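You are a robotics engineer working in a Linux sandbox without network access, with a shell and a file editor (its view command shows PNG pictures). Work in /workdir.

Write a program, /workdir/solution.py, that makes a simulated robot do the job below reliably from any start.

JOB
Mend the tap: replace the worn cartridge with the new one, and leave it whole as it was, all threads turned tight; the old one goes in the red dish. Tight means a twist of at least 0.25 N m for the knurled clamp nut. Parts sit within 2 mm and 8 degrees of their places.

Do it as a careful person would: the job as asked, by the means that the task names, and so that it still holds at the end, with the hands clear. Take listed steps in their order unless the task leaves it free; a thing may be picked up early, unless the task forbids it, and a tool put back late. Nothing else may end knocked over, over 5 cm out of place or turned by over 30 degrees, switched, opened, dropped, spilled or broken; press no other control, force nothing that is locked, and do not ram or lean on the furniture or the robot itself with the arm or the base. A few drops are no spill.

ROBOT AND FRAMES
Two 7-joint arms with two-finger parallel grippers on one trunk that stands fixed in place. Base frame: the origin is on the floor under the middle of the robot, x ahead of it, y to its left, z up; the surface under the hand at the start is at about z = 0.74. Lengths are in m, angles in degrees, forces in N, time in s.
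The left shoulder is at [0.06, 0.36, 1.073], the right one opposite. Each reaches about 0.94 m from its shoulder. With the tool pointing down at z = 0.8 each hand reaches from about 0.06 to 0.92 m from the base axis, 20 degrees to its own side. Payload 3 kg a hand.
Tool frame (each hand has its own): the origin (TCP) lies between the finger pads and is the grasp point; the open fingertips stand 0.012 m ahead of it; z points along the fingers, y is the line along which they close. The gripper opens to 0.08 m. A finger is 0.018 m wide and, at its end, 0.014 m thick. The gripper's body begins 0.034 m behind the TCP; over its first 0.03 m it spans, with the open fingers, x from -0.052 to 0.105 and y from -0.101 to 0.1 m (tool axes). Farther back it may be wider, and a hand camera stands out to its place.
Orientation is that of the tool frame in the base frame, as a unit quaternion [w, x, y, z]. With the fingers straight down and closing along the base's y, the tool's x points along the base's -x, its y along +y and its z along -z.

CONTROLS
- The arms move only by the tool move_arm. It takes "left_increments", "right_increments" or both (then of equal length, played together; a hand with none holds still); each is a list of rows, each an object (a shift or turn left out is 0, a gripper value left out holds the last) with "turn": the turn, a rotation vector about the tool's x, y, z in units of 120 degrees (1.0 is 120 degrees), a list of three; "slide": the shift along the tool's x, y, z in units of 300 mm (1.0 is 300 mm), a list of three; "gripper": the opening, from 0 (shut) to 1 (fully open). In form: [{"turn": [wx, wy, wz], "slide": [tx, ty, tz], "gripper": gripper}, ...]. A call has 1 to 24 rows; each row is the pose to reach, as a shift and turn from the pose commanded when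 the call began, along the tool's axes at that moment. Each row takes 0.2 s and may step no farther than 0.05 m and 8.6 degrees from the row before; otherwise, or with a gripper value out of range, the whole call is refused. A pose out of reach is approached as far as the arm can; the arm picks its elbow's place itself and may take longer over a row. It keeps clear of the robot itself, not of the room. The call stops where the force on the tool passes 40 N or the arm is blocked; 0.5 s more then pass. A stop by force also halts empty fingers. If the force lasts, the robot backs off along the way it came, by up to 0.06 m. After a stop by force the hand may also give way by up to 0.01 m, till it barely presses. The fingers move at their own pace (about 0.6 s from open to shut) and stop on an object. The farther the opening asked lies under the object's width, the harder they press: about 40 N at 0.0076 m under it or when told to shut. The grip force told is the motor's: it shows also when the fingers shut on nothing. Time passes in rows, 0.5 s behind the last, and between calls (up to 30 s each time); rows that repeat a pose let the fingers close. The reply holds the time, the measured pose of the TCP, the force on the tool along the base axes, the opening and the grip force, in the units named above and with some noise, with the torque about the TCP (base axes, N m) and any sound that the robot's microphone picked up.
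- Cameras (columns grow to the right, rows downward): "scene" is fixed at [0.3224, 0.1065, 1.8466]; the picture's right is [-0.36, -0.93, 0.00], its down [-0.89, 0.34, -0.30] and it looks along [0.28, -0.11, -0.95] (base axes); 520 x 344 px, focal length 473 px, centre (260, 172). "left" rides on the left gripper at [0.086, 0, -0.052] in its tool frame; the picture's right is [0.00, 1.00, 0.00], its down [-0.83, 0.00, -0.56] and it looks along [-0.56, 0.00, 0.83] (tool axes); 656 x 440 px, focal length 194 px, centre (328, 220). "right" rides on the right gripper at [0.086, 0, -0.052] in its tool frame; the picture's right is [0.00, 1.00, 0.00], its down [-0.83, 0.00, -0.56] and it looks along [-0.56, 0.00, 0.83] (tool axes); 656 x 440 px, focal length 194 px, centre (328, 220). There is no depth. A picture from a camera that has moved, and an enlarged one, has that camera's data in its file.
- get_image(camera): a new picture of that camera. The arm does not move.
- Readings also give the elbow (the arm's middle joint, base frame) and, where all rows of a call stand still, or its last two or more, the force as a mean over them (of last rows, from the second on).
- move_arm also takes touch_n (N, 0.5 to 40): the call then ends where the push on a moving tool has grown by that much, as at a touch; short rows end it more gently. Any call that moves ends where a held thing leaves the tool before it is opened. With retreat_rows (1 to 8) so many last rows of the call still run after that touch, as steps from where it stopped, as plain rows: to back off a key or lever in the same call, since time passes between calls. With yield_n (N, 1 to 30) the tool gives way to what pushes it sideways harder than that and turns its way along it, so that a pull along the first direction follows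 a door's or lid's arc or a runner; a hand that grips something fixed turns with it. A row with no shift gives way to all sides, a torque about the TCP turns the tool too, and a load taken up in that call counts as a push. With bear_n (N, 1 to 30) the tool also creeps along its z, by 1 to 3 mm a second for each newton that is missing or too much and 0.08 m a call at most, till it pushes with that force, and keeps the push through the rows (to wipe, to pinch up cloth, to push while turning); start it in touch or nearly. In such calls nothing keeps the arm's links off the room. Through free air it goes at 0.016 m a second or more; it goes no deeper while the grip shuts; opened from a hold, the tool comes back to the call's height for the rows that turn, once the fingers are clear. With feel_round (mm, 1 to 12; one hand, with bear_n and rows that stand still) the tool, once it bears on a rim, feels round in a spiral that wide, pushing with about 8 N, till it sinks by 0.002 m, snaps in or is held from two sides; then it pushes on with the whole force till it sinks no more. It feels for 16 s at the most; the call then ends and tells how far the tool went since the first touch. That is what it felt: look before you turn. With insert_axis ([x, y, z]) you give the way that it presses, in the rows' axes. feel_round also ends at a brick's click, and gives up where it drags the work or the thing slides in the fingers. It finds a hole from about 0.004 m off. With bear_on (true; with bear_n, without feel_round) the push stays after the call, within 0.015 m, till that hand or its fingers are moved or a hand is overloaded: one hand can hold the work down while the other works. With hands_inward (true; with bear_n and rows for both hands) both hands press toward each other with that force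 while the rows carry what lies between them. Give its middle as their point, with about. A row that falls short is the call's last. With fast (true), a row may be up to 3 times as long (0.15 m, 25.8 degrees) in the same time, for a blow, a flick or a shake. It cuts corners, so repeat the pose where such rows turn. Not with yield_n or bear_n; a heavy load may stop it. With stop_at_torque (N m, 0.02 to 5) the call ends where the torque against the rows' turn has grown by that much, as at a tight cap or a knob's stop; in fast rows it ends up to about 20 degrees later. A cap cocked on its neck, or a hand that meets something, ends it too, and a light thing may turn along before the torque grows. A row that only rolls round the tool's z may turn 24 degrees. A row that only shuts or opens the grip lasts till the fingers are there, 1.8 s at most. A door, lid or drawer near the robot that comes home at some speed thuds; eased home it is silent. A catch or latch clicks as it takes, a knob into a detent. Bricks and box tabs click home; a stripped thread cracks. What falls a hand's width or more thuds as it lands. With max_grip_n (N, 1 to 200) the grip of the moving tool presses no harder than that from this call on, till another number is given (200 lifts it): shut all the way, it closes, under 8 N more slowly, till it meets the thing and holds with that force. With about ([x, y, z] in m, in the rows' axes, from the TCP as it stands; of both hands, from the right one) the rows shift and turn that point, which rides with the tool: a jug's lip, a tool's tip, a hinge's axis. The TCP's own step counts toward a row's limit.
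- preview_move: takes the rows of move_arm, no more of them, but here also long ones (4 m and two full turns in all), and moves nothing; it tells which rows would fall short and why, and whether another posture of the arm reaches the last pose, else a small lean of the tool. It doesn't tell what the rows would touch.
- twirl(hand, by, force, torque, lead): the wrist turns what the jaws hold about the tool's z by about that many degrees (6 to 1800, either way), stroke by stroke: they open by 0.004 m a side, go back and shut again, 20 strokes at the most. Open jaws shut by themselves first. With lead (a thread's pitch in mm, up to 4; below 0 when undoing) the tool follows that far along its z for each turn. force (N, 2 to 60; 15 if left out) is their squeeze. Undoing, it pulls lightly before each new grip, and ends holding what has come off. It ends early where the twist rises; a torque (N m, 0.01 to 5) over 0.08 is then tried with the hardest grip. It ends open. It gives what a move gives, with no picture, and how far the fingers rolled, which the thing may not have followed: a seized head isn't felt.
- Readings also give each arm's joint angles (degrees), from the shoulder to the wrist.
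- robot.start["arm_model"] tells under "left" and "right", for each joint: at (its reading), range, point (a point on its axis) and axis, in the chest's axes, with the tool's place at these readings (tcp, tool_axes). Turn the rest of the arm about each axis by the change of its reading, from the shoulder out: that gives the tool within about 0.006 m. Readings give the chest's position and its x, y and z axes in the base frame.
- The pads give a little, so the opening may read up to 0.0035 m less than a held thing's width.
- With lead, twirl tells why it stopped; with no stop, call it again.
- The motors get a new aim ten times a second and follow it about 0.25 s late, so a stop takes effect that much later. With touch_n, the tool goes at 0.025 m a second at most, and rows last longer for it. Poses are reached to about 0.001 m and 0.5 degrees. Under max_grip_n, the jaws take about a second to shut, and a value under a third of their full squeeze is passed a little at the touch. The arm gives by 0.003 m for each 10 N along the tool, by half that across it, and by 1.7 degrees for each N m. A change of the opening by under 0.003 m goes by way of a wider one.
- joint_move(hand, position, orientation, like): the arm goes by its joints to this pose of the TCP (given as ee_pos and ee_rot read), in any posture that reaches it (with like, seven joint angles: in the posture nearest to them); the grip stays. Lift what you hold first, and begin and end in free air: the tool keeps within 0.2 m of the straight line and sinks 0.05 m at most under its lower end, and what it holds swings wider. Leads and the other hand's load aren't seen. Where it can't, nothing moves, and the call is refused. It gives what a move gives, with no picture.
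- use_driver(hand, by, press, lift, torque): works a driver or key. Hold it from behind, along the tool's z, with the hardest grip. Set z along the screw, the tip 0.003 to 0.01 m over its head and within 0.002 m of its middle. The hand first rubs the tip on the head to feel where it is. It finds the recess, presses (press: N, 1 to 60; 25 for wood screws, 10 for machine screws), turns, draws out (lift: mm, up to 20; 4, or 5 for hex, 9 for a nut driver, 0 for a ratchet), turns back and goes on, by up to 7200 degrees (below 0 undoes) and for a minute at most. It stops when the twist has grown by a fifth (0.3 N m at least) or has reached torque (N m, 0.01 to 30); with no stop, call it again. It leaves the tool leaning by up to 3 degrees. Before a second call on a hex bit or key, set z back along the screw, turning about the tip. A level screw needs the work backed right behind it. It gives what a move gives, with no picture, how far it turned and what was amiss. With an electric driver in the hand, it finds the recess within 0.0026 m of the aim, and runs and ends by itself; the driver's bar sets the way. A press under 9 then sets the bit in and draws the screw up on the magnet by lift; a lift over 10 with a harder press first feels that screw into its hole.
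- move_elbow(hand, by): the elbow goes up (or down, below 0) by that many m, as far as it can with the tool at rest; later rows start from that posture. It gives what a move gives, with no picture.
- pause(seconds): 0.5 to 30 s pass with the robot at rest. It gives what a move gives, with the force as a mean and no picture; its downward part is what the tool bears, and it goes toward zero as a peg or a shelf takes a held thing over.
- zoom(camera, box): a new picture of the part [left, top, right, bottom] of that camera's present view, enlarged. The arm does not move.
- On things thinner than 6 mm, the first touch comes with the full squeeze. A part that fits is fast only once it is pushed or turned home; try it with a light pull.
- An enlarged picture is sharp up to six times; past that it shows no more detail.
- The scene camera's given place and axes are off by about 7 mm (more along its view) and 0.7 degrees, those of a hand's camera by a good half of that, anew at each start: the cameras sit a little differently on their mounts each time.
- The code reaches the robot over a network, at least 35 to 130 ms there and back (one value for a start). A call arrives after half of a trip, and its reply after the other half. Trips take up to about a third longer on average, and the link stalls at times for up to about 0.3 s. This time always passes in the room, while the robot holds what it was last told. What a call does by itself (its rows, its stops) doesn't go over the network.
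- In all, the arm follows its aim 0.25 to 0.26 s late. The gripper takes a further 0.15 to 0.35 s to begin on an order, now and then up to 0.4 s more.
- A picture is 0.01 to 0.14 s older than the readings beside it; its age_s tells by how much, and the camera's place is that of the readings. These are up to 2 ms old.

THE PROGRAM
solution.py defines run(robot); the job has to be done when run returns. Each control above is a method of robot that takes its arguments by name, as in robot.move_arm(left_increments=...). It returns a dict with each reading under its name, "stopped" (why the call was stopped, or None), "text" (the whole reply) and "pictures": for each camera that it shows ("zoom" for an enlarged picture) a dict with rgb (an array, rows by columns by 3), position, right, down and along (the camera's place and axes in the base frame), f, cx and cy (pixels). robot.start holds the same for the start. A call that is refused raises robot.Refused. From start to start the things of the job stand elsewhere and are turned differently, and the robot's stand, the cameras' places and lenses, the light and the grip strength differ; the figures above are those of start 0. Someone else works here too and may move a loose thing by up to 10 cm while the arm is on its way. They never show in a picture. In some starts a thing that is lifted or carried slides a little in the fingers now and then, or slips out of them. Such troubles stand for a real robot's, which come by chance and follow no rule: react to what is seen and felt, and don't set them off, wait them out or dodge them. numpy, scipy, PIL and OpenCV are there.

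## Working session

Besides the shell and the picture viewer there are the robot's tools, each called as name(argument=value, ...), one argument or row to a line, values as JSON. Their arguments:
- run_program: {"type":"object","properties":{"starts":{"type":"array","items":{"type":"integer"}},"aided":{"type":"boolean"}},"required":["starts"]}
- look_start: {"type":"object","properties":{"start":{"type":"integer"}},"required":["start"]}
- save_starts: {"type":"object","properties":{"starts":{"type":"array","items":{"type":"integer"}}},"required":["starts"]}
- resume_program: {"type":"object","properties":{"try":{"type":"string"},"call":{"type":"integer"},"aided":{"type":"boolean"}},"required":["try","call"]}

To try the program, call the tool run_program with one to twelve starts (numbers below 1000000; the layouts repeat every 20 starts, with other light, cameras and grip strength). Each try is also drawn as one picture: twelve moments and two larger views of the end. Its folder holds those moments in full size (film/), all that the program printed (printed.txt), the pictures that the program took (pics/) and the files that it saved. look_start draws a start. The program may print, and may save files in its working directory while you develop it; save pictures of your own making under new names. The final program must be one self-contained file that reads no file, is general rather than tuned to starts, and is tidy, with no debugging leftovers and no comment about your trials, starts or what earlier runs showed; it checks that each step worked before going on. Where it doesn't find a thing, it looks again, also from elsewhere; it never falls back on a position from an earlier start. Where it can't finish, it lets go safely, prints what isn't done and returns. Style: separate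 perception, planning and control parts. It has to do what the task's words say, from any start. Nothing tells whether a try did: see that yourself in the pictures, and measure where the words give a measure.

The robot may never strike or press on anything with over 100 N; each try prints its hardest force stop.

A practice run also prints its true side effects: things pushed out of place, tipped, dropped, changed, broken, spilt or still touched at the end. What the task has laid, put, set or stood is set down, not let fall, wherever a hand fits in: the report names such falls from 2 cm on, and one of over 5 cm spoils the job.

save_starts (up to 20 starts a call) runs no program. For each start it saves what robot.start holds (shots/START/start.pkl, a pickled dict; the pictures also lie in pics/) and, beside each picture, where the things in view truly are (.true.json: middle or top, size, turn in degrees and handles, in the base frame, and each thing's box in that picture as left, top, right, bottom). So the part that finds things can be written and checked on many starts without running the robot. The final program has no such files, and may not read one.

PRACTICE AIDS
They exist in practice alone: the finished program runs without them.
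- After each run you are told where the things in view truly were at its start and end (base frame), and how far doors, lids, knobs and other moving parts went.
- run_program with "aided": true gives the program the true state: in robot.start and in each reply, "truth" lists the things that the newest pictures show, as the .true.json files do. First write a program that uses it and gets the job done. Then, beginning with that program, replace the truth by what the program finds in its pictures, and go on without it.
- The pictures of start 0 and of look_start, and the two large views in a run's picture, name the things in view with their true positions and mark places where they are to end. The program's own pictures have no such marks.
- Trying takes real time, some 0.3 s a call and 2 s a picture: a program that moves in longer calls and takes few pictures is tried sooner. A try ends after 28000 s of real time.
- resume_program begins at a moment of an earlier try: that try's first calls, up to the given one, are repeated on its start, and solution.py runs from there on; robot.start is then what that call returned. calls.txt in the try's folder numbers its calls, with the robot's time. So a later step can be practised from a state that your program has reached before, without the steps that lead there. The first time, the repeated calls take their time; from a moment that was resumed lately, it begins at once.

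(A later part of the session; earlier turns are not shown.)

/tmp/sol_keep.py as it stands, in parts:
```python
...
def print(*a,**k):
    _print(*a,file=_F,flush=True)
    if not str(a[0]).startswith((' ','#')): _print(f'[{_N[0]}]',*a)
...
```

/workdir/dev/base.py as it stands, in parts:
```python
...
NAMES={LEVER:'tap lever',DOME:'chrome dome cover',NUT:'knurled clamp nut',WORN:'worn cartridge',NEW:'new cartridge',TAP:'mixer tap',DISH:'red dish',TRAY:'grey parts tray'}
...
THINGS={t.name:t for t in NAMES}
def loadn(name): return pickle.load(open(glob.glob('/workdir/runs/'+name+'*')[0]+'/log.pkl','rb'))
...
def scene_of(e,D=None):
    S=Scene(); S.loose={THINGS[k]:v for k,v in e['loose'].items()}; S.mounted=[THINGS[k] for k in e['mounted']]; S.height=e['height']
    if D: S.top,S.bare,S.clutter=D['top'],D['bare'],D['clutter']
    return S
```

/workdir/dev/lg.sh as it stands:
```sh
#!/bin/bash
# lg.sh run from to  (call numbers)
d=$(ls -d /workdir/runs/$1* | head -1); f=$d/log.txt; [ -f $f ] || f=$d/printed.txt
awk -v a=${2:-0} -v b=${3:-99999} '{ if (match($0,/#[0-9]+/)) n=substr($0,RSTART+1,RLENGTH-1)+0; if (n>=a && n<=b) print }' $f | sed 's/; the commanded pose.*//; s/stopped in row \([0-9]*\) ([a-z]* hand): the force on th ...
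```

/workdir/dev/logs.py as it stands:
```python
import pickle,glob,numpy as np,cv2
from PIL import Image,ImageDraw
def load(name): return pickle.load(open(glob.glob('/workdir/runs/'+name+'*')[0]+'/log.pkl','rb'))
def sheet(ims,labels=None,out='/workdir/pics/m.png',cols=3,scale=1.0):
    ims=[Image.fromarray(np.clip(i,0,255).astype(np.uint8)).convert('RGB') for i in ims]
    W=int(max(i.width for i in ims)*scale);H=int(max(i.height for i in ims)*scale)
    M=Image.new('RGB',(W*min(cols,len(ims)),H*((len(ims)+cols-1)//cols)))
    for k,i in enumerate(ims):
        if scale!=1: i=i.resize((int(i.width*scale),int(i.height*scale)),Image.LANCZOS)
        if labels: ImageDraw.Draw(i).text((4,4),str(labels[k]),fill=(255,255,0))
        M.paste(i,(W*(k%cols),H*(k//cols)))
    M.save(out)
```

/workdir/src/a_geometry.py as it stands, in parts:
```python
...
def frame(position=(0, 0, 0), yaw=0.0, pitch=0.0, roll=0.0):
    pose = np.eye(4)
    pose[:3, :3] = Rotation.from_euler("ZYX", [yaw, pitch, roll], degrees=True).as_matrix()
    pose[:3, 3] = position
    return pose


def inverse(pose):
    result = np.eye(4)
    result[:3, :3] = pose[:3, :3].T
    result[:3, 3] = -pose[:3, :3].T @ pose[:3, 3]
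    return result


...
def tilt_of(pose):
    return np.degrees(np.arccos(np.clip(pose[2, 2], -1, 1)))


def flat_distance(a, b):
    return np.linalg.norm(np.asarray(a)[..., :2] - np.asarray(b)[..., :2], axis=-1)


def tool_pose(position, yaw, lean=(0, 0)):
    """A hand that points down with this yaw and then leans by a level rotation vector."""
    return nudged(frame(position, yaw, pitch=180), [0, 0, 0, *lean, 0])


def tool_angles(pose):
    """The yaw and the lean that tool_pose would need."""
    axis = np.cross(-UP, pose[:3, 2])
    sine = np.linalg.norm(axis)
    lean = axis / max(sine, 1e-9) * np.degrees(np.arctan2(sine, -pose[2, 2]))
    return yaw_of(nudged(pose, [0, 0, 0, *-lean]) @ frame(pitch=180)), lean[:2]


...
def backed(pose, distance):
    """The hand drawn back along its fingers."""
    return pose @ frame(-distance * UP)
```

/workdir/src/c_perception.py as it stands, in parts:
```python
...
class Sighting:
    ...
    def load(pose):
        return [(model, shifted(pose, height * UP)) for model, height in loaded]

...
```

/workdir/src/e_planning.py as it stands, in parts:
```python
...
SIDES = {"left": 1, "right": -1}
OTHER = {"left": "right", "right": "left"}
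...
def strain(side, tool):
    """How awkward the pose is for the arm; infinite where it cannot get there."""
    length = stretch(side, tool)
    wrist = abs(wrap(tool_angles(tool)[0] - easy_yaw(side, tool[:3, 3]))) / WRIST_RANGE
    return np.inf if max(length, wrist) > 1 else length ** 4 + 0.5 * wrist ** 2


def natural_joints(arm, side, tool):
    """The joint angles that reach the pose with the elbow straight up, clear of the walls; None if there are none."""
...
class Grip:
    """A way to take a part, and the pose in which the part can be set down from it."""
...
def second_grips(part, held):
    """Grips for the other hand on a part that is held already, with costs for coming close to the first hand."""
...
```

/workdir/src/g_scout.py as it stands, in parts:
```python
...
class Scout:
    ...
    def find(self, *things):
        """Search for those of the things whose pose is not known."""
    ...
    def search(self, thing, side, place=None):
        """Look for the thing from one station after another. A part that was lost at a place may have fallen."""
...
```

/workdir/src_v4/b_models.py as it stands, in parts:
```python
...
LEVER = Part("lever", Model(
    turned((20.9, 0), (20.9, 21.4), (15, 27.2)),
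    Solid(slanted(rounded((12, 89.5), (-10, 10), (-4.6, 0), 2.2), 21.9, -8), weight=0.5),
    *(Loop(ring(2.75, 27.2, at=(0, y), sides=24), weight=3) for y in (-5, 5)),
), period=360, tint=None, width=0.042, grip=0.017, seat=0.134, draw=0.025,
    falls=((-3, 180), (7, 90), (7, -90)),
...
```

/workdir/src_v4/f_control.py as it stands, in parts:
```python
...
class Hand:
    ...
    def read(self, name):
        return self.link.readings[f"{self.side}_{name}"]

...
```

View /workdir/runs/051_start75/film.png

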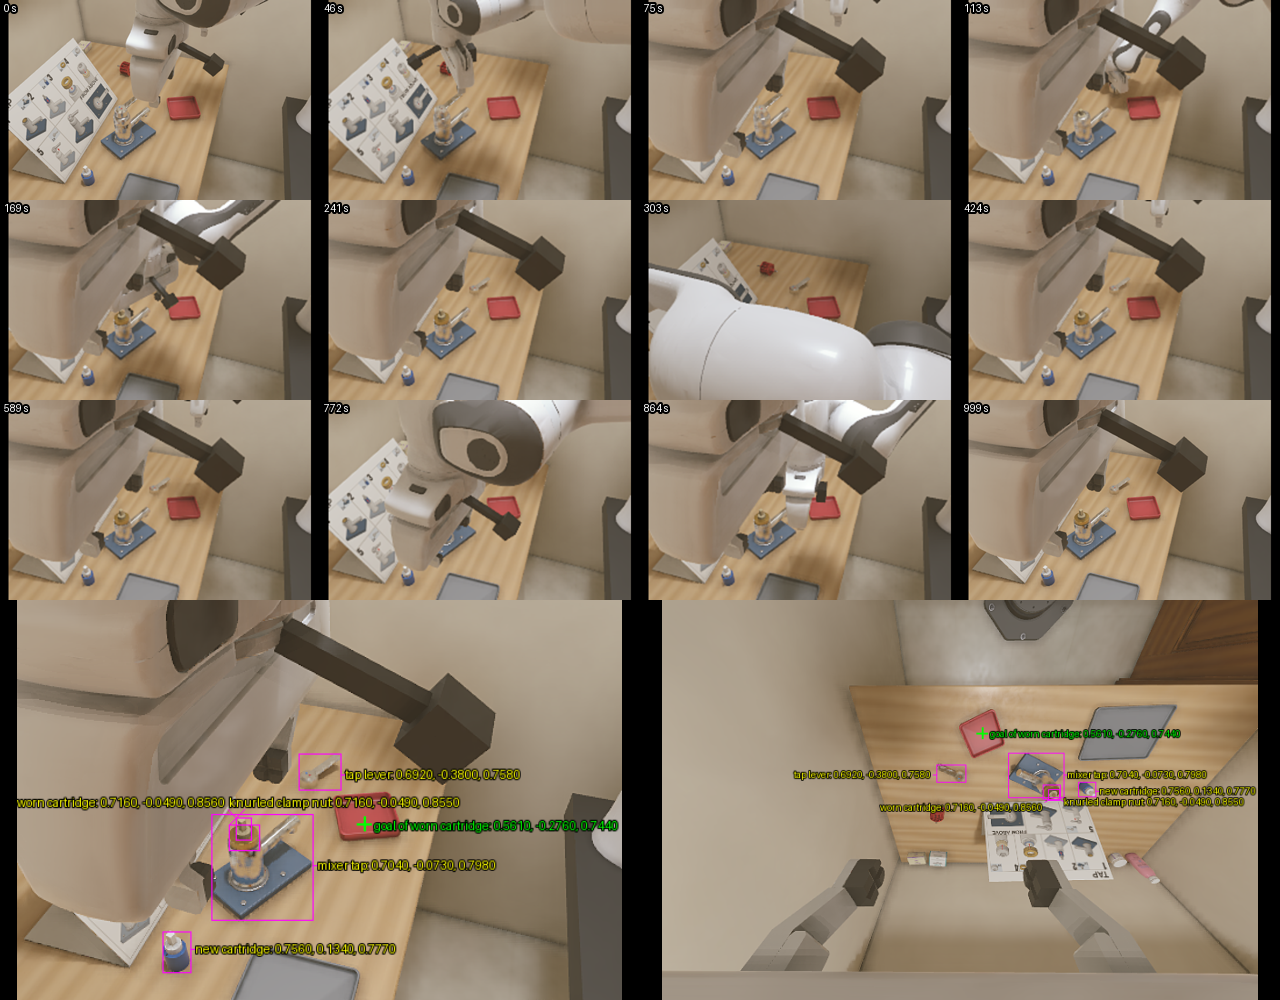

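```bash
cd /workdir; cat dev/slips.py; cat > dev/t40.py <<'E'
from base import *
import re
for d in sorted(glob.glob('/workdir/runs/0[345]*')):
    if not os.path.exists(d+'/log.pkl'): continue
    L=open(d+'/log.txt').read().split('\n')
    D=None
    for i,l in enumerate(L):
        m=re.search(r'Trying to (.*): the (.*) slipped out',l)
        if not m: continue
        D=D or pickle.load(open(d+'/log.pkl','rb'))
        prev=[x for x in L[max(0,i-4):i] if ' play ' in x or 'joint_move' in x]
        if not prev or 'path' not in D: continue
        c=int(re.search(r'#(\d+)',prev[-1])[1]); side='left' if ' l ' in prev[-1][:25] else 'right'
        P=[p for p in D['path'] if p['call']<=c]
        if len(P)<2: continue
        a,b=np.array(P[-2][side+'_ee_pos']),np.array(P[-1][side+'_ee_pos'])
        name=NAMES[THINGS[m[2]]]; E=[e for e in D['log'] if e['call']>c+1 and name in e['truth']]
        t=E[min(2,len(E)-1)]['truth'][name] if E else None
        tap=E[0]['truth']['mixer tap']['centre'] if E else None
        print(d[-11:],m[1][:4],m[2][:5],'from',a,'at',b,'land',t and np.array(t['centre']),t and t['tilt'],'run %.2f'%(flat_distance(t['centre'],b) if t else -1),'tapdist %.2f'%(flat_distance(tap,b) if E else -1),re.search(r'(thud[, thud]*)',prev[-1]) and 'thud')
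E
cd dev; python t40.py
```

```text
import sys,re,glob,pickle
import numpy as np
for pre in sys.argv[1:]:
  for d in sorted(glob.glob('/workdir/runs/'+pre+'*')):
    try: L=open(d+'/log.txt').read().split('\n'); P=pickle.load(open(d+'/log.pkl','rb'))['path']
    except OSError: continue
    for i,l in enumerate(L):
        m=re.search(r': the (.*) slipped out',l)
        if m and not any('INJECT' in x for x in L[i-4:i]):
            c,s=next(filter(None,(re.search(r'#(\d+) t=\d+ ([lr]) ',x) for x in L[i-1:0:-1]))).groups(); c=int(c); s={'l':'left','r':'right'}[s]
            Q=[p for p in P if p['call']<c]; k=len(Q)-1
            while k>0 and Q[k-1][s+'_grasp_force']>5: k-=1
            row=re.search(r'row (\d+)',L[i-2])
            print(d.split('/')[-1],c,m[1],'row',row and row[1],' '.join(f"[z{p[s+'_ee_pos'][2]:.3f} w{p[s+'_gripper_width']*1000:.1f} g{p[s+'_grasp_force']:.0f}]" for p in Q[k:][-5:]))
/034_start4 take lever from [ 0.583 -0.108  0.89 ] at [ 0.582 -0.108  0.915] land [ 0.572 -0.141  0.89 ] 3 run 0.03 tapdist 0.03 None
/034_start4 take dome  from [ 0.583 -0.109  0.862] at [ 0.584 -0.109  0.912] land [ 0.583 -0.108  0.859] 0 run 0.00 tapdist 0.03 None
/034_start4 take clamp from [ 0.582 -0.107  0.875] at [ 0.582 -0.107  0.894] land [ 0.582 -0.108  0.861] 0 run 0.00 tapdist 0.03 None
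/034_start4 put  worn  from [ 0.618 -0.326  0.966] at [ 0.617 -0.326  0.965] land [ 0.619 -0.325  0.78 ] 0 run 0.00 tapdist 0.20 None
/034_start4 fit  new c from [0.648 0.148 0.796] at [0.649 0.148 0.815] land [ 0.552 -0.008  0.758] 90 run 0.18 tapdist 0.29 None
037_start10 put  worn  from [ 0.716 -0.09   0.935] at [ 0.723 -0.09   0.964] land [ 0.658 -0.019  0.761] 83 run 0.10 tapdist 0.03 thud
037_start12 put  worn  from [ 0.498 -0.005  0.872] at [ 0.499 -0.005  0.914] land [ 0.481 -0.018  0.877] 63 run 0.02 tapdist 0.03 None
/037_start7 put  worn  from [0.562 0.011 0.873] at [0.562 0.011 0.914] land [0.562 0.011 0.857] 0 run 0.00 tapdist 0.03 None
/037_start7 fit  new c from [0.513 0.361 0.792] at [0.513 0.362 0.812] land [0.5   0.337 0.777] 0 run 0.03 tapdist 0.38 None
038_start10 put  worn  from [ 0.715 -0.089  0.872] at [ 0.716 -0.089  0.914] land [ 0.726 -0.071  0.878] 59 run 0.02 tapdist 0.03 None
038_start10 fit  new c from [0.656 0.114 0.796] at [0.655 0.114 0.815] land [0.674 0.141 0.78 ] 0 run 0.03 tapdist 0.23 None
038_start12 put  worn  from [ 0.499 -0.005  0.95 ] at [ 0.504 -0.005  0.98 ] land [0.44  0.124 0.758] 90 run 0.14 tapdist 0.03 thud
038_start12 fit  new c from [0.559 0.182 0.796] at [0.559 0.183 0.816] land [0.517 0.215 0.762] 90 run 0.05 tapdist 0.22 None
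/038_start7 put  worn  from [0.562 0.013 0.938] at [0.567 0.012 0.968] land [0.449 0.01  0.758] 89 run 0.12 tapdist 0.03 thud
/038_start7 fit  new c from [0.513 0.361 0.791] at [0.513 0.361 0.811] land [0.529 0.379 0.758] 90 run 0.02 tapdist 0.38 None
039_start47 take clamp from [0.562 0.012 0.925] at [0.561 0.012 0.964] land [0.562 0.013 0.864] 11 run 0.00 tapdist 0.03 thud
039_start50 fit  new c from [0.655 0.114 0.815] at [0.656 0.113 0.964] land [0.589 0.148 0.762] 90 run 0.08 tapdist 0.23 thud
040_start45 take dome  from [ 0.444 -0.017  0.965] at [ 0.551 -0.359  0.963] land [ 0.549 -0.352  0.752] 0 run 0.01 tapdist 0.33 thud
040_start47 take clamp from [0.563 0.012 0.925] at [0.562 0.012 0.965] land [0.565 0.011 0.864] 20 run 0.00 tapdist 0.03 None
040_start47 fit  lever from [0.679 0.112 0.778] at [0.679 0.112 0.962] land [0.795 0.106 0.753] 175 run 0.12 tapdist 0.16 None
040_start53 fit  clamp from [0.5   0.009 0.755] at [0.5   0.01  0.774] land [0.5   0.009 0.747] 0 run 0.00 tapdist 0.15 None
040_start54 fit  lever from [0.708 0.292 0.965] at [0.67  0.095 0.965] land [0.649 0.366 0.757] 90 run 0.27 tapdist 0.04 thud
040_start57 take lever from [ 0.641 -0.074  0.965] at [ 0.567 -0.375  0.964] land [ 0.528 -0.179  0.758] 0 run 0.20 tapdist 0.28 thud
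042_start47 fit  lever from [ 0.499 -0.154  0.777] at [ 0.499 -0.154  0.952] land [ 0.213 -0.274  0.013] 175 run 0.31 tapdist 0.16 thud
043_start61 fit  dome  from [ 0.628 -0.33   0.775] at [ 0.629 -0.33   0.963] land [ 0.593 -0.328  0.752] 0 run 0.04 tapdist 0.21 thud
043_start65 put  worn  from [ 0.444 -0.017  0.917] at [ 0.444 -0.017  0.965] land [ 0.448 -0.009  0.885] 19 run 0.01 tapdist 0.03 None
051_start73 fit  clamp from [ 0.661 -0.22   0.773] at [ 0.66  -0.221  0.954] land [ 0.657 -0.234  0.747] 0 run 0.01 tapdist 0.14 None
051_start74 fit  clamp from [ 0.55  -0.029  0.774] at [ 0.549 -0.029  0.945] land [ 0.543 -0.019  0.747] 0 run 0.01 tapdist 0.16 None
051_start75 take dome  from [ 0.717 -0.049  0.964] at [ 0.555 -0.022  0.965] land [-0.315  0.607  0.012] 180 run 1.07 tapdist 0.16 thud
051_start77 fit  lever from [ 0.67  -0.48   0.777] at [ 0.668 -0.479  0.952] land [ 0.715 -0.581  0.753] 175 run 0.11 tapdist 0.38 None
051_start84 fit  clamp from [ 0.551 -0.46   0.774] at [ 0.552 -0.461  0.95 ] land [ 0.553 -0.478  0.747] 0 run 0.02 tapdist 0.33 None
```

```bash
cd /workdir; dev/lg.sh 051_start76 140 200 210 | cut -c1-210; echo; dev/lg.sh 051_start81 215 318 200 | grep -v set_fingers
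```

```text
 #140 fit_held1 worn cartridge s=0.38 p=[ 0.4647 -0.1877 0.7845] yaw=-80.0 tilt=0.1 change [ 0. 0.4 -0.5] [ 0.1 0. -0.1] hold [ 1. 0.5 53.3] err [ 0.8 0.3 -0.2] tyaw -80.0
 #141 t=371 l play ['touch_n'] p=[0.4644, -0.1885, 0.8069] F=[-0.7, -0.2, -1.0] Tz=-0.03 w=0.0243 g=22.0 
 #142 t=373 l play ['touch_n'] p=[0.4637, -0.1892, 0.7976] F=[0.2, 0.5, 0.5] Tz=-0.04 w=0.0243 g=22.3 TOUCH7
 #143 t=374 l set_fingers [] p=[0.4637, -0.1892, 0.7976] F=[-0.4, 0.0, -0.7] Tz=-0.04 w=0.0539 g=0.1 
 #145 fit_again1 worn cartridge s=0.46 p=[ 0.4638 -0.1885 0.7436] yaw=-80.1 err [-0.2 -0.5 -0.2] tyaw -80.0
 #146 fit_again1 red dish s=0.46 p=[ 0.4652 -0.1879 0.7396] yaw=9.0 err [ 0.2 0.1 -0.7] tyaw -81.0
#146 t=376 fit ['new cartridge'] []
#146 t=376 pick ['new cartridge'] []
 #148 fit_again1 new cartridge s=0.40 p=[0.5716 0.305 0.7436] yaw=-36.0 err [-0.4 -0. -0.2] tyaw 144.0
 #151 fit_again1 new cartridge s=0.41 p=[0.5724 0.3049 0.7436] yaw=-36.0 err [ 0.4 -0.1 -0.2] tyaw 144.0
 #153 t=393 l play ['touch_n'] p=[0.5717, 0.3048, 0.798] F=[0.4, 0.2, 0.0] Tz=0.0 w=0.0539 g=0.0 
 #154 t=395 l set_fingers [] p=[0.5716, 0.3047, 0.798] F=[0.0, -0.8, -1.2] Tz=0.0 w=0.0243 g=22.7 
 #155 t=397 l play ['touch_n'] p=[0.5723, 0.3044, 0.8182] F=[-0.1, -0.7, 0.1] Tz=-0.05 w=0.0243 g=22.8 
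#156 t=399 seat [] ['left']
 #158 fit_again1 tap s=0.48 p=[0.5462 0.0259 0.7396] yaw=-97.2 err [-0.2 0.1 0.1] tyaw -97.0
 #160 fit_held1 new cartridge s=0.39 p=[0.5461 0.0259 0.8693] yaw=-97.5 tilt=0.3 change [ 0. 0.4 -0.4] [0. 0. 0.2] hold [-0.4 0.5 54. ] err [-0.1 -1.2 -0.5] tyaw 82.0
 #161 t=410 l play ['touch_n'] p=[0.5465, 0.0266, 0.8739] F=[0.2, 1.0, 0.6] Tz=0.0 w=0.0243 g=22.1 TOUCH19
 #162 t=411 l play ['bear_n'] p=[0.5466, 0.0265, 0.8738] F=[-1.4, 1.4, 8.2] Tz=-0.01 w=0.0243 g=23.0 
 #163 t=413 l set_fingers [] p=[0.5465, 0.0266, 0.8738] F=[-0.6, 0.8, 0.5] Tz=0.0 w=0.054 g=0.0 
 #164 fit_on_tap1 new cartridge s=0.39 p=[0.5469 0.0262 0.8201] yaw=-96.8 tilt=0.4 gap [0.7 0.3 0.6] err [-0. -0.6 -0.6] tyaw 83.0
#165 t=415 fit ['clamp nut'] []
#165 t=415 pick ['clamp nut'] []
 #167 fit_again1 clamp nut s=0.46 p=[0.6596 0.1501 0.7396] yaw=-40.0 err [ 0.6 0.1 -0.4] tyaw -40.0
 #169 fit_again1 clamp nut s=0.53 p=[0.66 0.1502 0.7396] yaw=-40.0 err [ 1. 0.2 -0.4] tyaw -40.0
 #171 t=428 l play ['touch_n'] p=[0.6599, 0.15, 0.7541] F=[-0.6, 0.1, -0.4] Tz=0.03 w=0.0783 g=0.0 
 #172 t=429 l set_fingers [] p=[0.6598, 0.15, 0.754] F=[-0.3, -0.5, -0.4] Tz=0.02 w=0.0472 g=20.5 
 #173 t=431 l play ['touch_n'] p=[0.6595, 0.1497, 0.7738] F=[-0.1, 0.4, -1.1] Tz=0.03 w=0.0472 g=19.8 
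#174 t=434 seat [] ['left']
 #176 fit_again1 tap s=0.46 p=[0.5464 0.026 0.7396] yaw=-97.2 err [0. 0.2 0.1] tyaw -97.0
 #178 fit_held1 clamp nut s=0.43 p=[0.5471 0.0261 0.9034] yaw=-96.9 tilt=0.2 change [0. 0.4 0. ] [ 0.2 -0. -0. ] hold [ 0.1 0.4 14.6] err [ 0.1 -0.9 -0.6] tyaw -97.0
 #179 t=444 l play ['touch_n'] p=[0.5467, 0.0253, 0.8679] F=[0.3, -0.6, -0.5] Tz=-0.02 w=0.0472 g=20.4 TOUCH19
 #180 t=445 l play ['bear_n'] p=[0.5467, 0.0253, 0.8679] F=[-1.4, -0.6, 8.1] Tz=0.03 w=0.0472 g=20.6 
 #181 t=447 l set_fingers [] p=[0.5467, 0.0253, 0.8679] F=[0.0, 0.9, -0.8] Tz=0.01 w=0.0778 g=0.0 
 >> chest axes: [[1.0, 0.0, 0.0], [0.0, 1.0, 0.0], [0.0, 0.0, 1.0]] | stops so far: 1, the hardest at 40 N | stopped: the force on the tool passed its limit at 40 N (the readings are from after the stop)
 #183 t=490 l twirl ['hand', 'force', 'by', 'lead'] p=[0.5457, 0.0264, 0.8594] F=[-0.3, 0.2, 0.2] Tz=-0.04 w=0.0472 g=19.5 the force on the tool passed its limit at 40 N (the readings are from after the stop)
 >> chest axes: [[1.0, 0.0, 0.0], [0.0, 1.0, 0.0], [0.0, 0.0, 1.0]] | stops so far: 1, the hardest at 40 N | fingers rolled: 360.0 | strokes: 3
 #185 t=515 l twirl ['hand', 'force', 'by', 'lead', 'torque'] p=[0.5464, 0.0262, 0.8612] F=[-0.5, -0.5, -0.4] Tz=-0.02 w=0.0718 g=0.0 360.0 [-12.0, 35.6, 47.9, 116.9, -38.7, 43.9, -199.8]
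 >> chest axes: [[1.0, 0.0, 0.0], [0.0, 1.0, 0.0], [0.0, 0.0, 1.0]] | stops so far: 1, the hardest at 40 N | fingers rolled: 64.0 | strokes: 3 | stopped: the twist at the wrist rose to the torque asked for
 #188 t=538 l twirl ['hand', 'force', 'by', 'lead', 'torque'] p=[0.5465, 0.0265, 0.8635] F=[0.5, -0.1, 0.3] Tz=-0.02 w=0.0712 g=0.1 the twist at the wrist rose to the torque asked for 64.0 [3.1, 28.4, 31.8, 118
 #189 fit_on_tap1 clamp nut s=0.46 p=[0.5456 0.0257 0.8477] yaw=-93.2 tilt=0.4 gap [-0.9 -0.3 0.1] err [-0.4 -0.3 -0.3] tyaw -114.0
 #191 t=542 l joint_move ['hand', 'position', 'orientation', 'like'] p=[0.5466, 0.0269, 0.965] F=[0.0, -0.8, -1.0] Tz=0.0 w=0.0712 g=0.0 [33.8, 14.0, 0.6, 116.6, -0.1, 49.4, -124.3]
#191 t=542 fit ['dome cover'] []
#191 t=542 pick ['dome cover'] []
 #193 t=549 l joint_move ['hand', 'position', 'orientation', 'like'] p=[0.6803, 0.5009, 0.964] F=[-0.7, 0.2, -0.1] Tz=0.01 w=0.0712 g=0.0 [-12.9, 21.3, 0.1, 106.0, 0.2, 52.4, -38.0]
 #194 fit_again1 dome cover s=0.45 p=[0.6791 0.5001 0.7396] yaw=-40.0 err [0.1 0.1 0.5] tyaw -40.0
 #196 fit_again1 dome cover s=0.01 p=[0.6894 0.5109 0.7396] yaw=-40.0 err [-58.6 -1.1 0.5] tyaw -39.0

 #217 fit_held1 lever s=0.18 p=[ 0.5155 -0.1212 0.9018] yaw=-49.5 tilt=0.3 change [ 0. -0.1 3.2] [0.4 0. 0.6] hold [ 0.8 -0.1 20.4] err [-0.4 -0.2 1.7] tyaw -49.0 ttilt 8
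#217 t=602 seat [] ['right']
 #219 fit_again1 tap s=0.24 p=[ 0.5151 -0.1208 0.7398] yaw=-48.9 err [-0.2 -0.2 0.3] tyaw -49.0
 #226 fit_again3 tap s=0.34 p=[ 0.5155 -0.1205 0.7398] yaw=-49.0 err [0.3 0.1 0.3] tyaw -49.0
 #230 fit_held1 lever s=0.18 p=[ 0.5162 -0.1201 0.9022] yaw=-49.7 tilt=0.6 change [ 0. -0.1 3. ] [ 0.4 -0. 0.7] hold [ 0.8 -0. 20.3] err [-0.9 0.8 2.2] tyaw -49.0 ttilt 7
#230 t=633 park [] ['right']
 #233 t=641 r joint_move ['hand', 'position', 'orientation', 'like'] p=[0.6006, -0.5395, 0.9647] F=[-0.2, 0.8, -1.3] Tz=0.02 w=0.0417 g=32.4 [-18.5, 10.9, 0.2, 121.1, -0.4, 47.9, -38.4]
 #235 fit_held1 lever s=0.25 p=[ 0.6045 -0.5379 0.7752] yaw=-159.4 tilt=5.8 change [-6.2 0.2 4.4] [-0. -5.9 -0.4] hold [-5.5 0.2 21.6] err [ 5.2 1.6 -2.2] tyaw -160.0 ttilt 7
 #236 t=646 r play ['touch_n'] p=[0.597, -0.5411, 0.7719] F=[0.8, 1.3, -1.6] Tz=0.0 w=0.0417 g=32.1 
 #237 t=649 r play ['touch_n'] p=[0.5979, -0.5409, 0.7594] F=[0.3, 0.7, -0.2] Tz=-0.01 w=0.0417 g=32.5 TOUCH9
 #240 fit_again1 lever s=0.40 p=[ 0.5969 -0.5415 0.7398] yaw=-160.0 err [-0.1 -0.2 -1.2] tyaw -160.0
Trying to fit the lever: it does not go onto its seat.
#240 t=652 fit ['lever'] []
#240 t=652 pick ['lever'] []
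 #242 fit_again1 lever s=0.39 p=[ 0.5969 -0.5414 0.7398] yaw=-160.2 err [-0.2 0.1 -1.2] tyaw -160.0
 #244 fit_again1 lever s=0.43 p=[ 0.5968 -0.5416 0.7398] yaw=-160.1 err [-0.2 -0.2 -1.2] tyaw -160.0
 #246 t=662 r play ['touch_n'] p=[0.5972, -0.5417, 0.7569] F=[0.8, -0.3, 0.8] Tz=0.0 w=0.0717 g=0.1 
 #248 t=665 r play ['touch_n'] p=[0.5963, -0.5417, 0.7768] F=[0.9, 0.6, -0.6] Tz=0.01 w=0.0417 g=33.6 
#249 t=667 seat [] ['right']
 #251 t=673 r joint_move ['hand', 'position', 'orientation', 'like'] p=[0.5152, -0.1192, 0.9643] F=[0.8, 0.4, -1.5] Tz=0.01 w=0.0417 g=33.3 [23.0, 2.7, 4.9, 132.3, -0.5, 45.1, -102.4]
 #252 fit_again1 tap s=0.22 p=[ 0.5154 -0.1202 0.7398] yaw=-49.1 err [0.1 0.3 0.3] tyaw -49.0
 #259 fit_again3 tap s=0.34 p=[ 0.5152 -0.1203 0.7398] yaw=-49.1 err [-0. 0.3 0.3] tyaw -49.0
 #263 fit_held1 lever s=0.18 p=[ 0.5155 -0.1215 0.9029] yaw=-50.0 tilt=3.4 change [1.8 0. 1.7] [ 0. -3.2 1. ] hold [ 2.2 -0. 18.9] err [ 1. -2.3 3.9] tyaw -49.0 ttilt 10
#263 t=703 seat [] ['right']
 #265 fit_again1 tap s=0.21 p=[ 0.515 -0.1204 0.7398] yaw=-49.2 err [-0.3 0.1 0.3] tyaw -49.0
 #272 fit_again3 tap s=0.34 p=[ 0.5152 -0.1205 0.7398] yaw=-49.0 err [-0. 0.1 0.3] tyaw -49.0
 #276 fit_held1 lever s=0.18 p=[ 0.5148 -0.1204 0.9013] yaw=-50.1 tilt=2.8 change [-0.1 -0.1 2.8] [ 0.2 -2.9 0.9] hold [ 0.3 -0.1 19.9] err [ 0.1 -1.1 2.6] tyaw -49.0 ttilt 10
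#276 t=735 park [] ['right']
 #279 t=743 r joint_move ['hand', 'position', 'orientation', 'like'] p=[0.602, -0.5401, 0.9639] F=[-1.0, -0.1, -0.7] Tz=0.01 w=0.0417 g=33.0 [-18.0, 11.3, -0.5, 120.6, 0.4, 48.3, -39.0]
 #281 fit_held1 lever s=0.25 p=[ 0.6056 -0.5374 0.7746] yaw=-160.0 tilt=7.9 change [-7.2 0.1 4.6] [-0.1 -8.2 -0.1] hold [-6.8 0. 21.7] err [ 4.7 1.3 -3.2] tyaw -160.0 ttilt 10
 #282 t=748 r play ['touch_n'] p=[0.5955, -0.5407, 0.7719] F=[-0.9, 0.0, -1.2] Tz=0.01 w=0.0417 g=32.6 
 #283 t=751 r play ['touch_n'] p=[0.5972, -0.5414, 0.7599] F=[-0.5, -0.1, -0.2] Tz=0.01 w=0.0417 g=33.1 TOUCH9
 #286 fit_again1 lever s=0.42 p=[ 0.5967 -0.5415 0.7398] yaw=-160.3 err [-0.4 0.1 -1.2] tyaw -160.0
Trying to fit the lever: it does not go onto its seat.
#286 t=755 fit ['lever'] []
#286 t=755 pick ['lever'] []
 #288 fit_again1 lever s=0.40 p=[ 0.5971 -0.5413 0.7398] yaw=-160.4 err [ 0. 0.3 -1.2] tyaw -160.0
 #290 fit_again1 lever s=0.42 p=[ 0.5968 -0.5416 0.7398] yaw=-160.4 err [-0.3 -0.1 -1.2] tyaw -160.0
 #292 t=764 r play ['touch_n'] p=[0.5962, -0.5416, 0.7564] F=[0.2, -0.7, 0.4] Tz=0.02 w=0.0717 g=0.0 
 #294 t=768 r play ['touch_n'] p=[0.5968, -0.5414, 0.7764] F=[-0.3, 0.1, 0.1] Tz=-0.01 w=0.0417 g=33.5 
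#295 t=770 seat [] ['right']
 #297 t=776 r joint_move ['hand', 'position', 'orientation', 'like'] p=[0.5146, -0.1217, 0.9656] F=[0.7, 0.1, -2.0] Tz=0.04 w=0.0417 g=32.7 [27.6, 2.3, 0.0, 132.6, 0.7, 45.0, -104.0]
 #298 fit_again1 tap s=0.25 p=[ 0.5156 -0.1204 0.7398] yaw=-49.1 err [0.3 0.1 0.3] tyaw -49.0
 #305 fit_again3 tap s=0.30 p=[ 0.5151 -0.1207 0.7398] yaw=-48.8 err [-0.1 -0. 0.3] tyaw -49.0
 #309 fit_held1 lever s=0.36 p=[ 0.5159 -0.1199 0.9043] yaw=-48.0 tilt=0.1 change [0. 0.1 0.2] [-0.2 -0. -0.5] hold [-0.5 0.2 16.8] err [-0.4 0.8 -1.7] tyaw -48.0
 #310 t=810 r play ['touch_n'] p=[0.5156, -0.1211, 0.8909] F=[-0.1, 0.1, -3.1] Tz=-0.04 w=0.0417 g=33.7 snap TOUCH13
 #311 t=811 r play ['bear_n'] p=[0.5156, -0.1211, 0.8909] F=[-2.3, -1.8, 6.8] Tz=0.0 w=0.0417 g=33.3 
 #313 fit_on_tap1 lever s=0.39 p=[ 0.5156 -0.121 0.8743] yaw=-48.7 tilt=0.3 gap [ 0.5 -0.4 0.5] err [ 0. -0.5 -0.5] tyaw -49.0
 #316 fit_again1 red dish s=0.54 p=[ 0.5005 -0.3903 0.7398] yaw=28.5 err [ 0.5 -0.3 -0.5] tyaw -62.0
 #317 fit_again1 worn cartridge s=0.40 p=[ 0.4998 -0.3912 0.7438] yaw=-140.1 err [-0.2 -0.2 0. ] tyaw -140.0
#317 t=819 withdraw [] []
The tap is mended.
```

```bash
cd /workdir/dev; cat > t41.py <<'E'
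from base import *
arm=pickle.load(open(sorted(glob.glob('/workdir/shots/*/start.pkl'))[0],'rb'))['arm_model']
print(np.array(arm['right']['range']).T)
D=loadn('051_start77'); e=[e for e in D['log'] if e['call']==237][0]; S=scene_of(e,D)
hold=inverse(e['tool'])@e['pose']; side='right'
held=Grip(inverse(hold),0.042,0.06,frame())
middle = np.array([0.52, 0, S.height + 0.33]); options=[]
for cost, grip in second_grips(LEVER, held):
    between = hold @ grip.pose
    lean = (-SIDES[side] * tilt_of(between) / 2, 0)
    for yaw in range(0, 360, 15):
        tool = tool_pose(middle, yaw, lean)
        mirrored = (tool @ between)[:3, 2] @ (tool[:3, 2] * [1, -1, 1])
        options.append((cost + strain(side, tool) + strain(OTHER[side], tool @ between) + 10 * (1 - mirrored), tool, grip,yaw,cost))
for cost,tool,grip,yaw,c in sorted(options,key=lambda o:o[0])[:14]:
    print(round(cost,2),round(c,2),yaw,round(tool_angles(grip.pose)[0]),[ (lambda j: None if j is None else j.round())(natural_joints(arm[a],a,p)) for a,p in ((side,tool),('left',tool@hold@grip.pose),('left',backed(tool@hold@grip.pose,0.09)))])
E
python t41.py; cd ..; for r in 042_start47 040_start54 038_start7 038_start12 037_start10 039_start50; do dev/lg.sh $r 0 9999 260 | grep -A8 hand_over | grep joint_move | sed 's/\[.hand.*like.\]//; s/F=.*g=[0-9.]*//' | head -4; echo; done
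```

```text
[[-164.  -99. -164.    6. -164.  -33. -209.]
 [ 164.   99.  164.  174.  164.  179.  119.]]
0.57 0.15 150 0 [array([  21.,    6.,    0.,  132.,  104.,   74., -200.]), array([ 17.,   9.,   0., 131., 100.,  83., -91.]), array([  5.,   7.,   0., 133.,  91.,  91., -91.])]
0.57 0.17 150 -15 [array([  21.,    6.,    0.,  132.,  104.,   74., -200.]), array([  17.,    9.,    0.,  131.,  100.,   83., -106.]), array([   5.,    7.,    0.,  133.,   91.,   91., -106.])]
0.57 0.17 135 -15 [array([  21.,    6.,    0.,  132.,  104.,   74., -185.]), array([ 17.,   9.,   0., 131., 100.,  85., -92.]), array([  5.,   9.,   0., 133.,  91.,  92., -92.])]
0.58 0.15 165 0 [None, array([  17.,    8.,    0.,  131.,  100.,   82., -106.]), array([   5.,    6.,    0.,  134.,   91.,   89., -106.])]
0.58 0.15 135 0 [array([  21.,    6.,    0.,  132.,  104.,   74., -185.]), array([ 17.,   9.,   0., 131., 100.,  85., -77.]), array([  5.,   9.,   0., 133.,  91.,  92., -77.])]
0.59 0.17 165 -15 [None, array([  17.,    8.,    0.,  131.,  100.,   82., -121.]), array([   5.,    6.,    0.,  134.,   91.,   89., -121.])]
0.59 0.17 120 -15 [array([  21.,    6.,    0.,  132.,  104.,   74., -170.]), array([ 17.,  10.,   0., 131., 101.,  86., -78.]), array([  5.,   9.,   0., 133.,  92.,  93., -78.])]
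0.59 0.15 45 180 [array([ 21.,   6.,   0., 132., 104.,  74., -95.]), array([  17.,   10.,    0.,  133.,  108.,   87., -171.]), array([   5.,    9.,    0.,  137.,   99.,   94., -172.])]
0.6 0.15 30 180 [array([ 21.,   6.,   0., 132., 104.,  74., -80.]), array([  17.,    9.,    0.,  134.,  110.,   85., -156.]), array([   5.,    8.,    0.,  138.,  100.,   93., -157.])]
0.6 0.15 60 180 [array([  21.,    6.,    0.,  132.,  104.,   74., -110.]), array([  17.,   10.,    0.,  133.,  107.,   87., -185.]), array([   5.,   10.,    0.,  136.,   97.,   95., -186.])]
0.61 0.15 180 0 [None, array([  18.,    7.,    0.,  132.,  100.,   80., -121.]), array([   6.,    5.,    0.,  134.,   91.,   88., -120.])]
0.61 0.15 120 0 [array([  21.,    6.,    0.,  132.,  104.,   74., -170.]), array([ 17.,  10.,   0., 131., 101.,  86., -63.]), array([  5.,   9.,   0., 133.,  92.,  93., -63.])]
0.62 0.15 15 180 [array([ 21.,   6.,   0., 132., 104.,  74., -65.]), array([  18.,    8.,    0.,  135.,  111.,   84., -141.]), array([   6.,    7.,    0.,  139.,  101.,   92., -142.])]
0.63 0.17 180 -15 [None, array([  18.,    7.,    0.,  132.,  100.,   80., -136.]), array([   6.,    5.,    0.,  134.,   91.,   88., -135.])]
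 #27 t=786 l joint_move  p=[0.5202, 0.0001, 1.0706]  [20.3, 3.1, 3.1, 131.1, 96.5, 64.4, 17.2]
 #28 t=790 r joint_move  p=[0.5017, -0.1015, 1.0916]  [15.1, -10.8, -1.9, 144.9, 98.0, 65.5, -78.6]
 #36 t=803 l joint_move  p=[0.5202, 0.2499, 1.1501]  [13.2, -15.7, 0.3, 124.0, 0.0, 71.5, 13.4]
 #37 t=807 r joint_move  p=[0.5202, -0.25, 1.15]  [12.8, -15.7, 0.6, 124.1, 0.3, 71.4, 13.1]

 #266 t=751 l joint_move  p=[0.5202, -0.0165, 0.9649]  [38.6, 14.2, 0.4, 116.6, 1.6, 47.9, -45.3]
 #306 t=831 r joint_move  p=[0.5201, 0.0004, 1.0697]  [30.5, -0.6, 0.6, 127.1, 59.2, 44.6, -10.1]
 #307 t=836 l joint_move  p=[0.5878, 0.0564, 1.1363]  [27.7, -2.0, -4.5, 120.5, 53.8, 46.4, -178.7]
 #315 t=849 r joint_move  p=[0.5202, -0.2501, 1.1501]  [14.8, -15.6, -1.2, 123.9, -0.3, 71.7, 13.8]

 #216 t=583 l joint_move  p=[0.5202, -0.0004, 1.0695]  [32.6, -0.7, -1.6, 127.3, 60.6, 44.5, -101.2]
 #217 t=586 r joint_move  p=[0.5201, -0.0946, 1.1632]  [21.4, -12.9, -2.8, 127.4, 50.3, 60.1, -95.8]
 #225 t=601 l joint_move  p=[0.5199, 0.2502, 1.1501]  [10.5, -15.6, 2.6, 123.9, 1.0, 71.7, 12.7]
 #226 t=604 r joint_move  p=[0.5199, -0.251, 1.1497]  [12.2, -15.6, 1.1, 124.0, 0.2, 71.6, 13.0]

 #224 t=593 l joint_move  p=[0.5199, -0.0, 1.0699]  [32.2, -0.7, -1.2, 127.3, 60.5, 44.5, -101.0]
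 #225 t=596 r joint_move  p=[0.5202, -0.0871, 1.1578]  [22.5, -12.4, -2.7, 127.7, 50.7, 58.6, -101.5]
 #233 t=610 l joint_move  p=[0.5201, 0.2505, 1.1501]  [10.2, -15.7, 2.9, 124.0, 0.8, 71.5, 12.8]
 #234 t=614 r joint_move  p=[0.52, -0.2497, 1.1503]  [12.5, -15.6, 0.9, 124.0, 0.2, 71.6, 13.6]


 #236 t=604 l joint_move  p=[0.5195, 0.0001, 1.0692]  [33.3, -0.8, -2.2, 127.6, 60.5, 44.1, -101.0]
 #237 t=607 r joint_move  p=[0.5204, -0.0949, 1.1634]  [21.5, -12.8, -2.8, 127.2, 50.0, 60.2, -95.3]
 #245 t=622 l joint_move  p=[0.5192, 0.2502, 1.1493]  [11.1, -15.6, 2.1, 124.0, 0.6, 71.7, 12.8]
 #246 t=625 r joint_move  p=[0.52, -0.2506, 1.1498]  [12.3, -15.6, 0.9, 124.0, 0.2, 71.6, 13.0]
```

```bash
cd /workdir; python - <<'E'
import glob,re,pickle,numpy as np
for d in sorted(glob.glob('/workdir/runs/051*')+glob.glob('/workdir/runs/043*')):
    P=pickle.load(open(d+'/log.pkl','rb'))['path']; out=[]
    for a,b in zip(P,P[1:]):
        if b['control']=='twirl':
            s=min(('left','right'),key=lambda s:b[s+'_ee_pos'][2])
            out.append(f"{s[0]} {(a[s+'_ee_pos'][2]-0.74)*1000:.1f}>{(b[s+'_ee_pos'][2]-0.74)*1000:.1f} e{b[s+'_joint angles'][2]:.0f}")
    print(d[-11:],' | '.join(out))
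E
dev/lg.sh 043_start64 0 999 330 | grep -A1 ">>" | cut -c1-330 | tail -8
```

```text
043_start61 r 122.6>126.5 e44 | r 126.5>134.6 e54 | r 123.7>120.3 e5 | r 122.8>121.8 e9
043_start62 l 122.4>126.1 e-18 | l 126.1>129.8 e8 | l 129.8>129.8 e4 | l 128.6>128.6 e-15 | l 130.2>131.1 e12 | l 128.0>128.5 e-11 | l 129.9>129.9 e6 | r 128.3>133.8 e36 | r 122.0>120.3 e-2 | r 124.3>122.5 e3
043_start63 r 122.9>127.8 e44 | r 127.8>134.7 e46 | r 123.6>120.5 e-2 | r 123.7>122.6 e3
043_start64 r 122.6>128.5 e48 | r 128.5>134.9 e50 | r 122.5>120.3 e26 | r 123.5>121.9 e-34 | r 123.4>121.9 e24
043_start65 r 122.7>127.4 e58 | r 127.4>133.9 e64 | r 123.4>119.4 e8 | r 123.1>121.4 e8
043_start66 r 123.2>128.5 e47 | r 128.5>135.7 e48 | r 123.9>120.0 e-9 | r 121.8>120.6 e-7
043_start67 l 121.8>126.4 e-20 | l 126.4>133.2 e-24 | l 122.5>120.5 e30 | l 122.8>121.9 e30
043_start68 r 122.5>127.8 e45 | r 127.8>136.5 e46 | r 123.2>119.5 e-9 | r 122.7>121.8 e-10
043_start69 r 121.2>126.1 e41 | r 126.1>131.4 e42 | l 121.6>119.4 e23 | l 123.5>122.0 e23
043_start70 r 121.9>126.3 e38 | r 126.3>134.8 e41 | r 121.9>118.8 e-3 | r 123.1>121.3 e2
043_start71 l 122.3>127.7 e-28 | l 127.7>135.3 e-31 | r 123.9>120.3 e0 | r 123.5>121.5 e3
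043_start72 r 120.4>125.5 e49 | r 125.5>131.7 e52 | r 122.6>119.4 e-7 | r 122.4>121.4 e-7
051_start73 r 121.9>126.1 e48 | r 126.1>132.5 e49 | r 122.9>119.6 e-8 | r 122.6>121.9 e-8
051_start74 l 123.1>127.6 e-20 | l 127.6>134.5 e-20 | r 121.9>119.5 e2 | r 123.4>122.3 e-7
051_start75 
051_start76 l 122.2>127.5 e-30 | l 127.5>134.5 e-30 | l 122.7>119.4 e34 | l 123.5>121.2 e48 | l 123.7>123.5 e32
051_start77 r 122.2>127.1 e42 | r 127.1>134.9 e45 | l 122.3>118.7 e26 | l 123.7>122.6 e35
051_start78 r 121.9>127.4 e45 | r 127.4>135.2 e47 | r 123.6>120.0 e-7 | r 123.1>122.5 e-6
051_start79 l 122.0>126.8 e-45 | l 126.8>133.3 e-48 | l 124.0>119.6 e31 | l 122.7>122.0 e34 | l 122.9>125.3 e25
051_start80 r 123.0>128.3 e45 | r 128.3>134.9 e46 | r 123.6>119.8 e-1 | r 123.5>122.1 e-7 | r 123.3>123.3 e15
051_start81 r 121.9>127.1 e45 | r 127.1>134.3 e48 | r 123.7>120.9 e3 | r 123.5>122.0 e7
051_start82 l 122.2>127.0 e-16 | l 127.0>135.1 e-15 | l 122.2>120.4 e24 | l 122.7>121.5 e24
051_start83 r 121.4>125.9 e44 | r 125.9>132.4 e46 | r 123.3>120.0 e-1 | r 123.0>121.6 e5
051_start84 r 122.8>127.9 e45 | r 127.9>136.2 e49 | r 122.8>119.6 e-8 | r 122.9>121.7 e-11
 #153 t=399 r twirl ['hand', 'force', 'by', 'lead'] p=[0.582, -0.1089, 0.8749] F=[-0.7, 0.2, -0.8] Tz=-0.01 w=0.0487 g=19.2 it has come off its thread and is still held -360.0 [-22.7, 32.6, 49.7, 119.4, -36.6, 43.9, -202.3]
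--
 >> chest axes: [[1.0, 0.0, 0.0], [0.0, 1.0, 0.0], [0.0, 0.0, 1.0]] | fingers rolled: 624.0 | strokes: 6
 #227 t=605 r twirl ['hand', 'force', 'by', 'lead'] p=[0.5827, -0.1087, 0.8603] F=[-0.1, -0.4, 0.2] Tz=0.0 w=0.0719 g=0.1 624.0 [0.1, 25.8, 25.6, 120.4, -18.4, 37.5, -122.3]
 >> chest axes: [[1.0, 0.0, 0.0], [0.0, 1.0, 0.0], [0.0, 0.0, 1.0]] | fingers rolled: 360.0 | strokes: 3
 #229 t=631 r twirl ['hand', 'force', 'by', 'lead', 'torque'] p=[0.583, -0.1079, 0.8619] F=[-0.4, 0.6, -1.0] Tz=0.03 w=0.0712 g=0.1 360.0 [59.4, 27.9, -33.9, 119.8, 24.6, 39.3, 119.0]
 >> chest axes: [[1.0, 0.0, 0.0], [0.0, 1.0, 0.0], [0.0, 0.0, 1.0]] | fingers rolled: 225.0 | strokes: 7 | stopped: the twist at the wrist rose to the torque asked for
 #232 t=689 r twirl ['hand', 'force', 'by', 'lead', 'torque'] p=[0.5817, -0.1085, 0.8619] F=[0.6, 0.1, 0.8] Tz=0.01 w=0.0712 g=0.2 the twist at the wrist rose to the torque asked for 225.0 [1.2, 25.3, 24.5, 120.6, -16.9, 37.4, -139.5]
```

```bash
cd /workdir; cat > solution.py <<'E'
def run(robot):
    def show(n,r):
        t=r['text']; print(n,r['left_ee_pos'],r['left_wrist_force'],r['left_gripper_width'],t[t.find('chest axes'):][62:])
    show('start',robot.start)
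    show('press',robot.move_arm(left_increments=[{}]*3,bear_n=8))
    show('pause',robot.pause(seconds=1))
    show('still',robot.move_arm(left_increments=[{}]*3))
    show('open',robot.move_arm(left_increments=[{'gripper':0.97}]))
    show('pause',robot.pause(seconds=1))
    show('still',robot.move_arm(left_increments=[{}]*3))
    show('turn',robot.move_arm(left_increments=[{'turn':[0,0,0.05]}]*3))
    show('still',robot.move_arm(left_increments=[{}]*3))
E
python - <<'E'
import pickle
P=pickle.load(open('/workdir/runs/051_start76/log.pkl','rb'))['path']
for p in P:
    if 177<=p['call']<=184: print(p['call'],p['control'],p['left_ee_pos'],p['left_ee_rot'],p['left_wrist_force'])
E
```

```text
177 move_arm [0.5467, 0.026, 0.918] [0.002, 0.656, 0.755, -0.001] [0.3, 0.1, -0.5]
179 move_arm [0.5467, 0.0253, 0.8679] [0.001, 0.659, 0.752, -0.001] [0.3, -0.6, -0.5]
180 move_arm [0.5467, 0.0253, 0.8679] [0.001, 0.659, 0.752, 0.0] [-1.4, -0.6, 8.1]
181 move_arm [0.5467, 0.0253, 0.8679] [0.001, 0.659, 0.752, 0.0] [0.0, 0.9, -0.8]
182 move_arm [0.5468, 0.0266, 0.8627] [0.001, 0.639, 0.769, -0.001] [-0.6, -0.4, -0.2]
183 twirl [0.5457, 0.0264, 0.8594] [0.0, 0.973, -0.23, 0.001] [-0.3, 0.2, 0.2]
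184 move_arm [0.5468, 0.0263, 0.8635] [0.0, 0.638, 0.77, 0.0] [-0.8, -0.5, -0.8]
```

resume_program(
  try="051_start76",
  call=179,
)

```text
start 76: the program ran to its end; ended at 455 s after 8 calls; force stops 0; side effects: none; picture: runs/052_start76/film.png
truly, at the start (base frame, m): mixer tap middle [0.543, -0.001, 0.798], turned -97.0 degrees; new cartridge middle [0.572, 0.305, 0.78], turned 144.0 degrees; chrome dome cover middle [0.547, 0.026, 0.859], turned -97.0 degrees; tap lever middle [0.542, -0.008, 0.892], turned -97.0 degrees; mixer scrap top [0.465, -0.188, 0.744], turned -81.0 degrees; grey parts tray middle [0.541, 0.327, 0.746], turned -106.0 degrees; red dish middle [0.465, -0.188, 0.751], turned -81.0 degrees; paddle wheel middle [0.775, -0.345, 0.769], turned -100.0 degrees
truly, at the end (base frame, m): mixer tap middle [0.543, -0.001, 0.798], turned -97.0 degrees; new cartridge middle [0.547, 0.027, 0.857], turned 83.0 degrees; chrome dome cover middle [0.679, 0.5, 0.752], turned -40.0 degrees; knurled clamp nut middle [0.547, 0.026, 0.861], turned -98.0 degrees; tap lever middle [0.756, 0.388, 0.758], turned -40.0 degrees; worn cartridge middle [0.464, -0.188, 0.78], turned -80.0 degrees; mixer scrap top [0.465, -0.188, 0.744], turned -81.0 degrees; red dish middle [0.465, -0.188, 0.751], turned -81.0 degrees; tap leaflet middle [0.843, 0.052, 0.873], turned -100.0 degrees; grey parts tray middle [0.541, 0.327, 0.746], turned -106.0 degrees; paddle wheel middle [0.775, -0.345, 0.769], turned -100.0 degrees
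truly, parts that move: baby oil bottle flip lid turns from 0 (shut) to 150 (open) degrees: -0 at the start, -0 to -0 on the way, -0 at the end
start [0.5465, 0.0254, 0.868] [0.6, -0.2, -0.3] 0.047 ]
stopped in row 19 (left hand): the force on the tool changed by as much as was asked; the commanded pose now lies on the row's line, as far along as the tool got
press [0.5465, 0.0254, 0.868] [-2.5, -0.8, 7.0] 0.047 0, 1.0]]
pause [0.5465, 0.0254, 0.868] [-1.3, -1.2, 7.5] 0.047 0, 1.0]]
still [0.5465, 0.0254, 0.868] [-1.0, -0.9, 7.1] 0.047 0, 1.0]]
open [0.5465, 0.0254, 0.868] [-0.3, -0.2, 0.7] 0.0781 ]
pause [0.5465, 0.0254, 0.868] [0.8, -0.2, 0.3] 0.0781 ]
still [0.5465, 0.0254, 0.868] [-0.6, -1.7, 0.1] 0.0781 ]
turn [0.5467, 0.0261, 0.8644] [-0.2, 0.3, -0.3] 0.0781 ]
still [0.5467, 0.026, 0.8644] [0.1, 0.8, -0.2] 0.0781 ]
```

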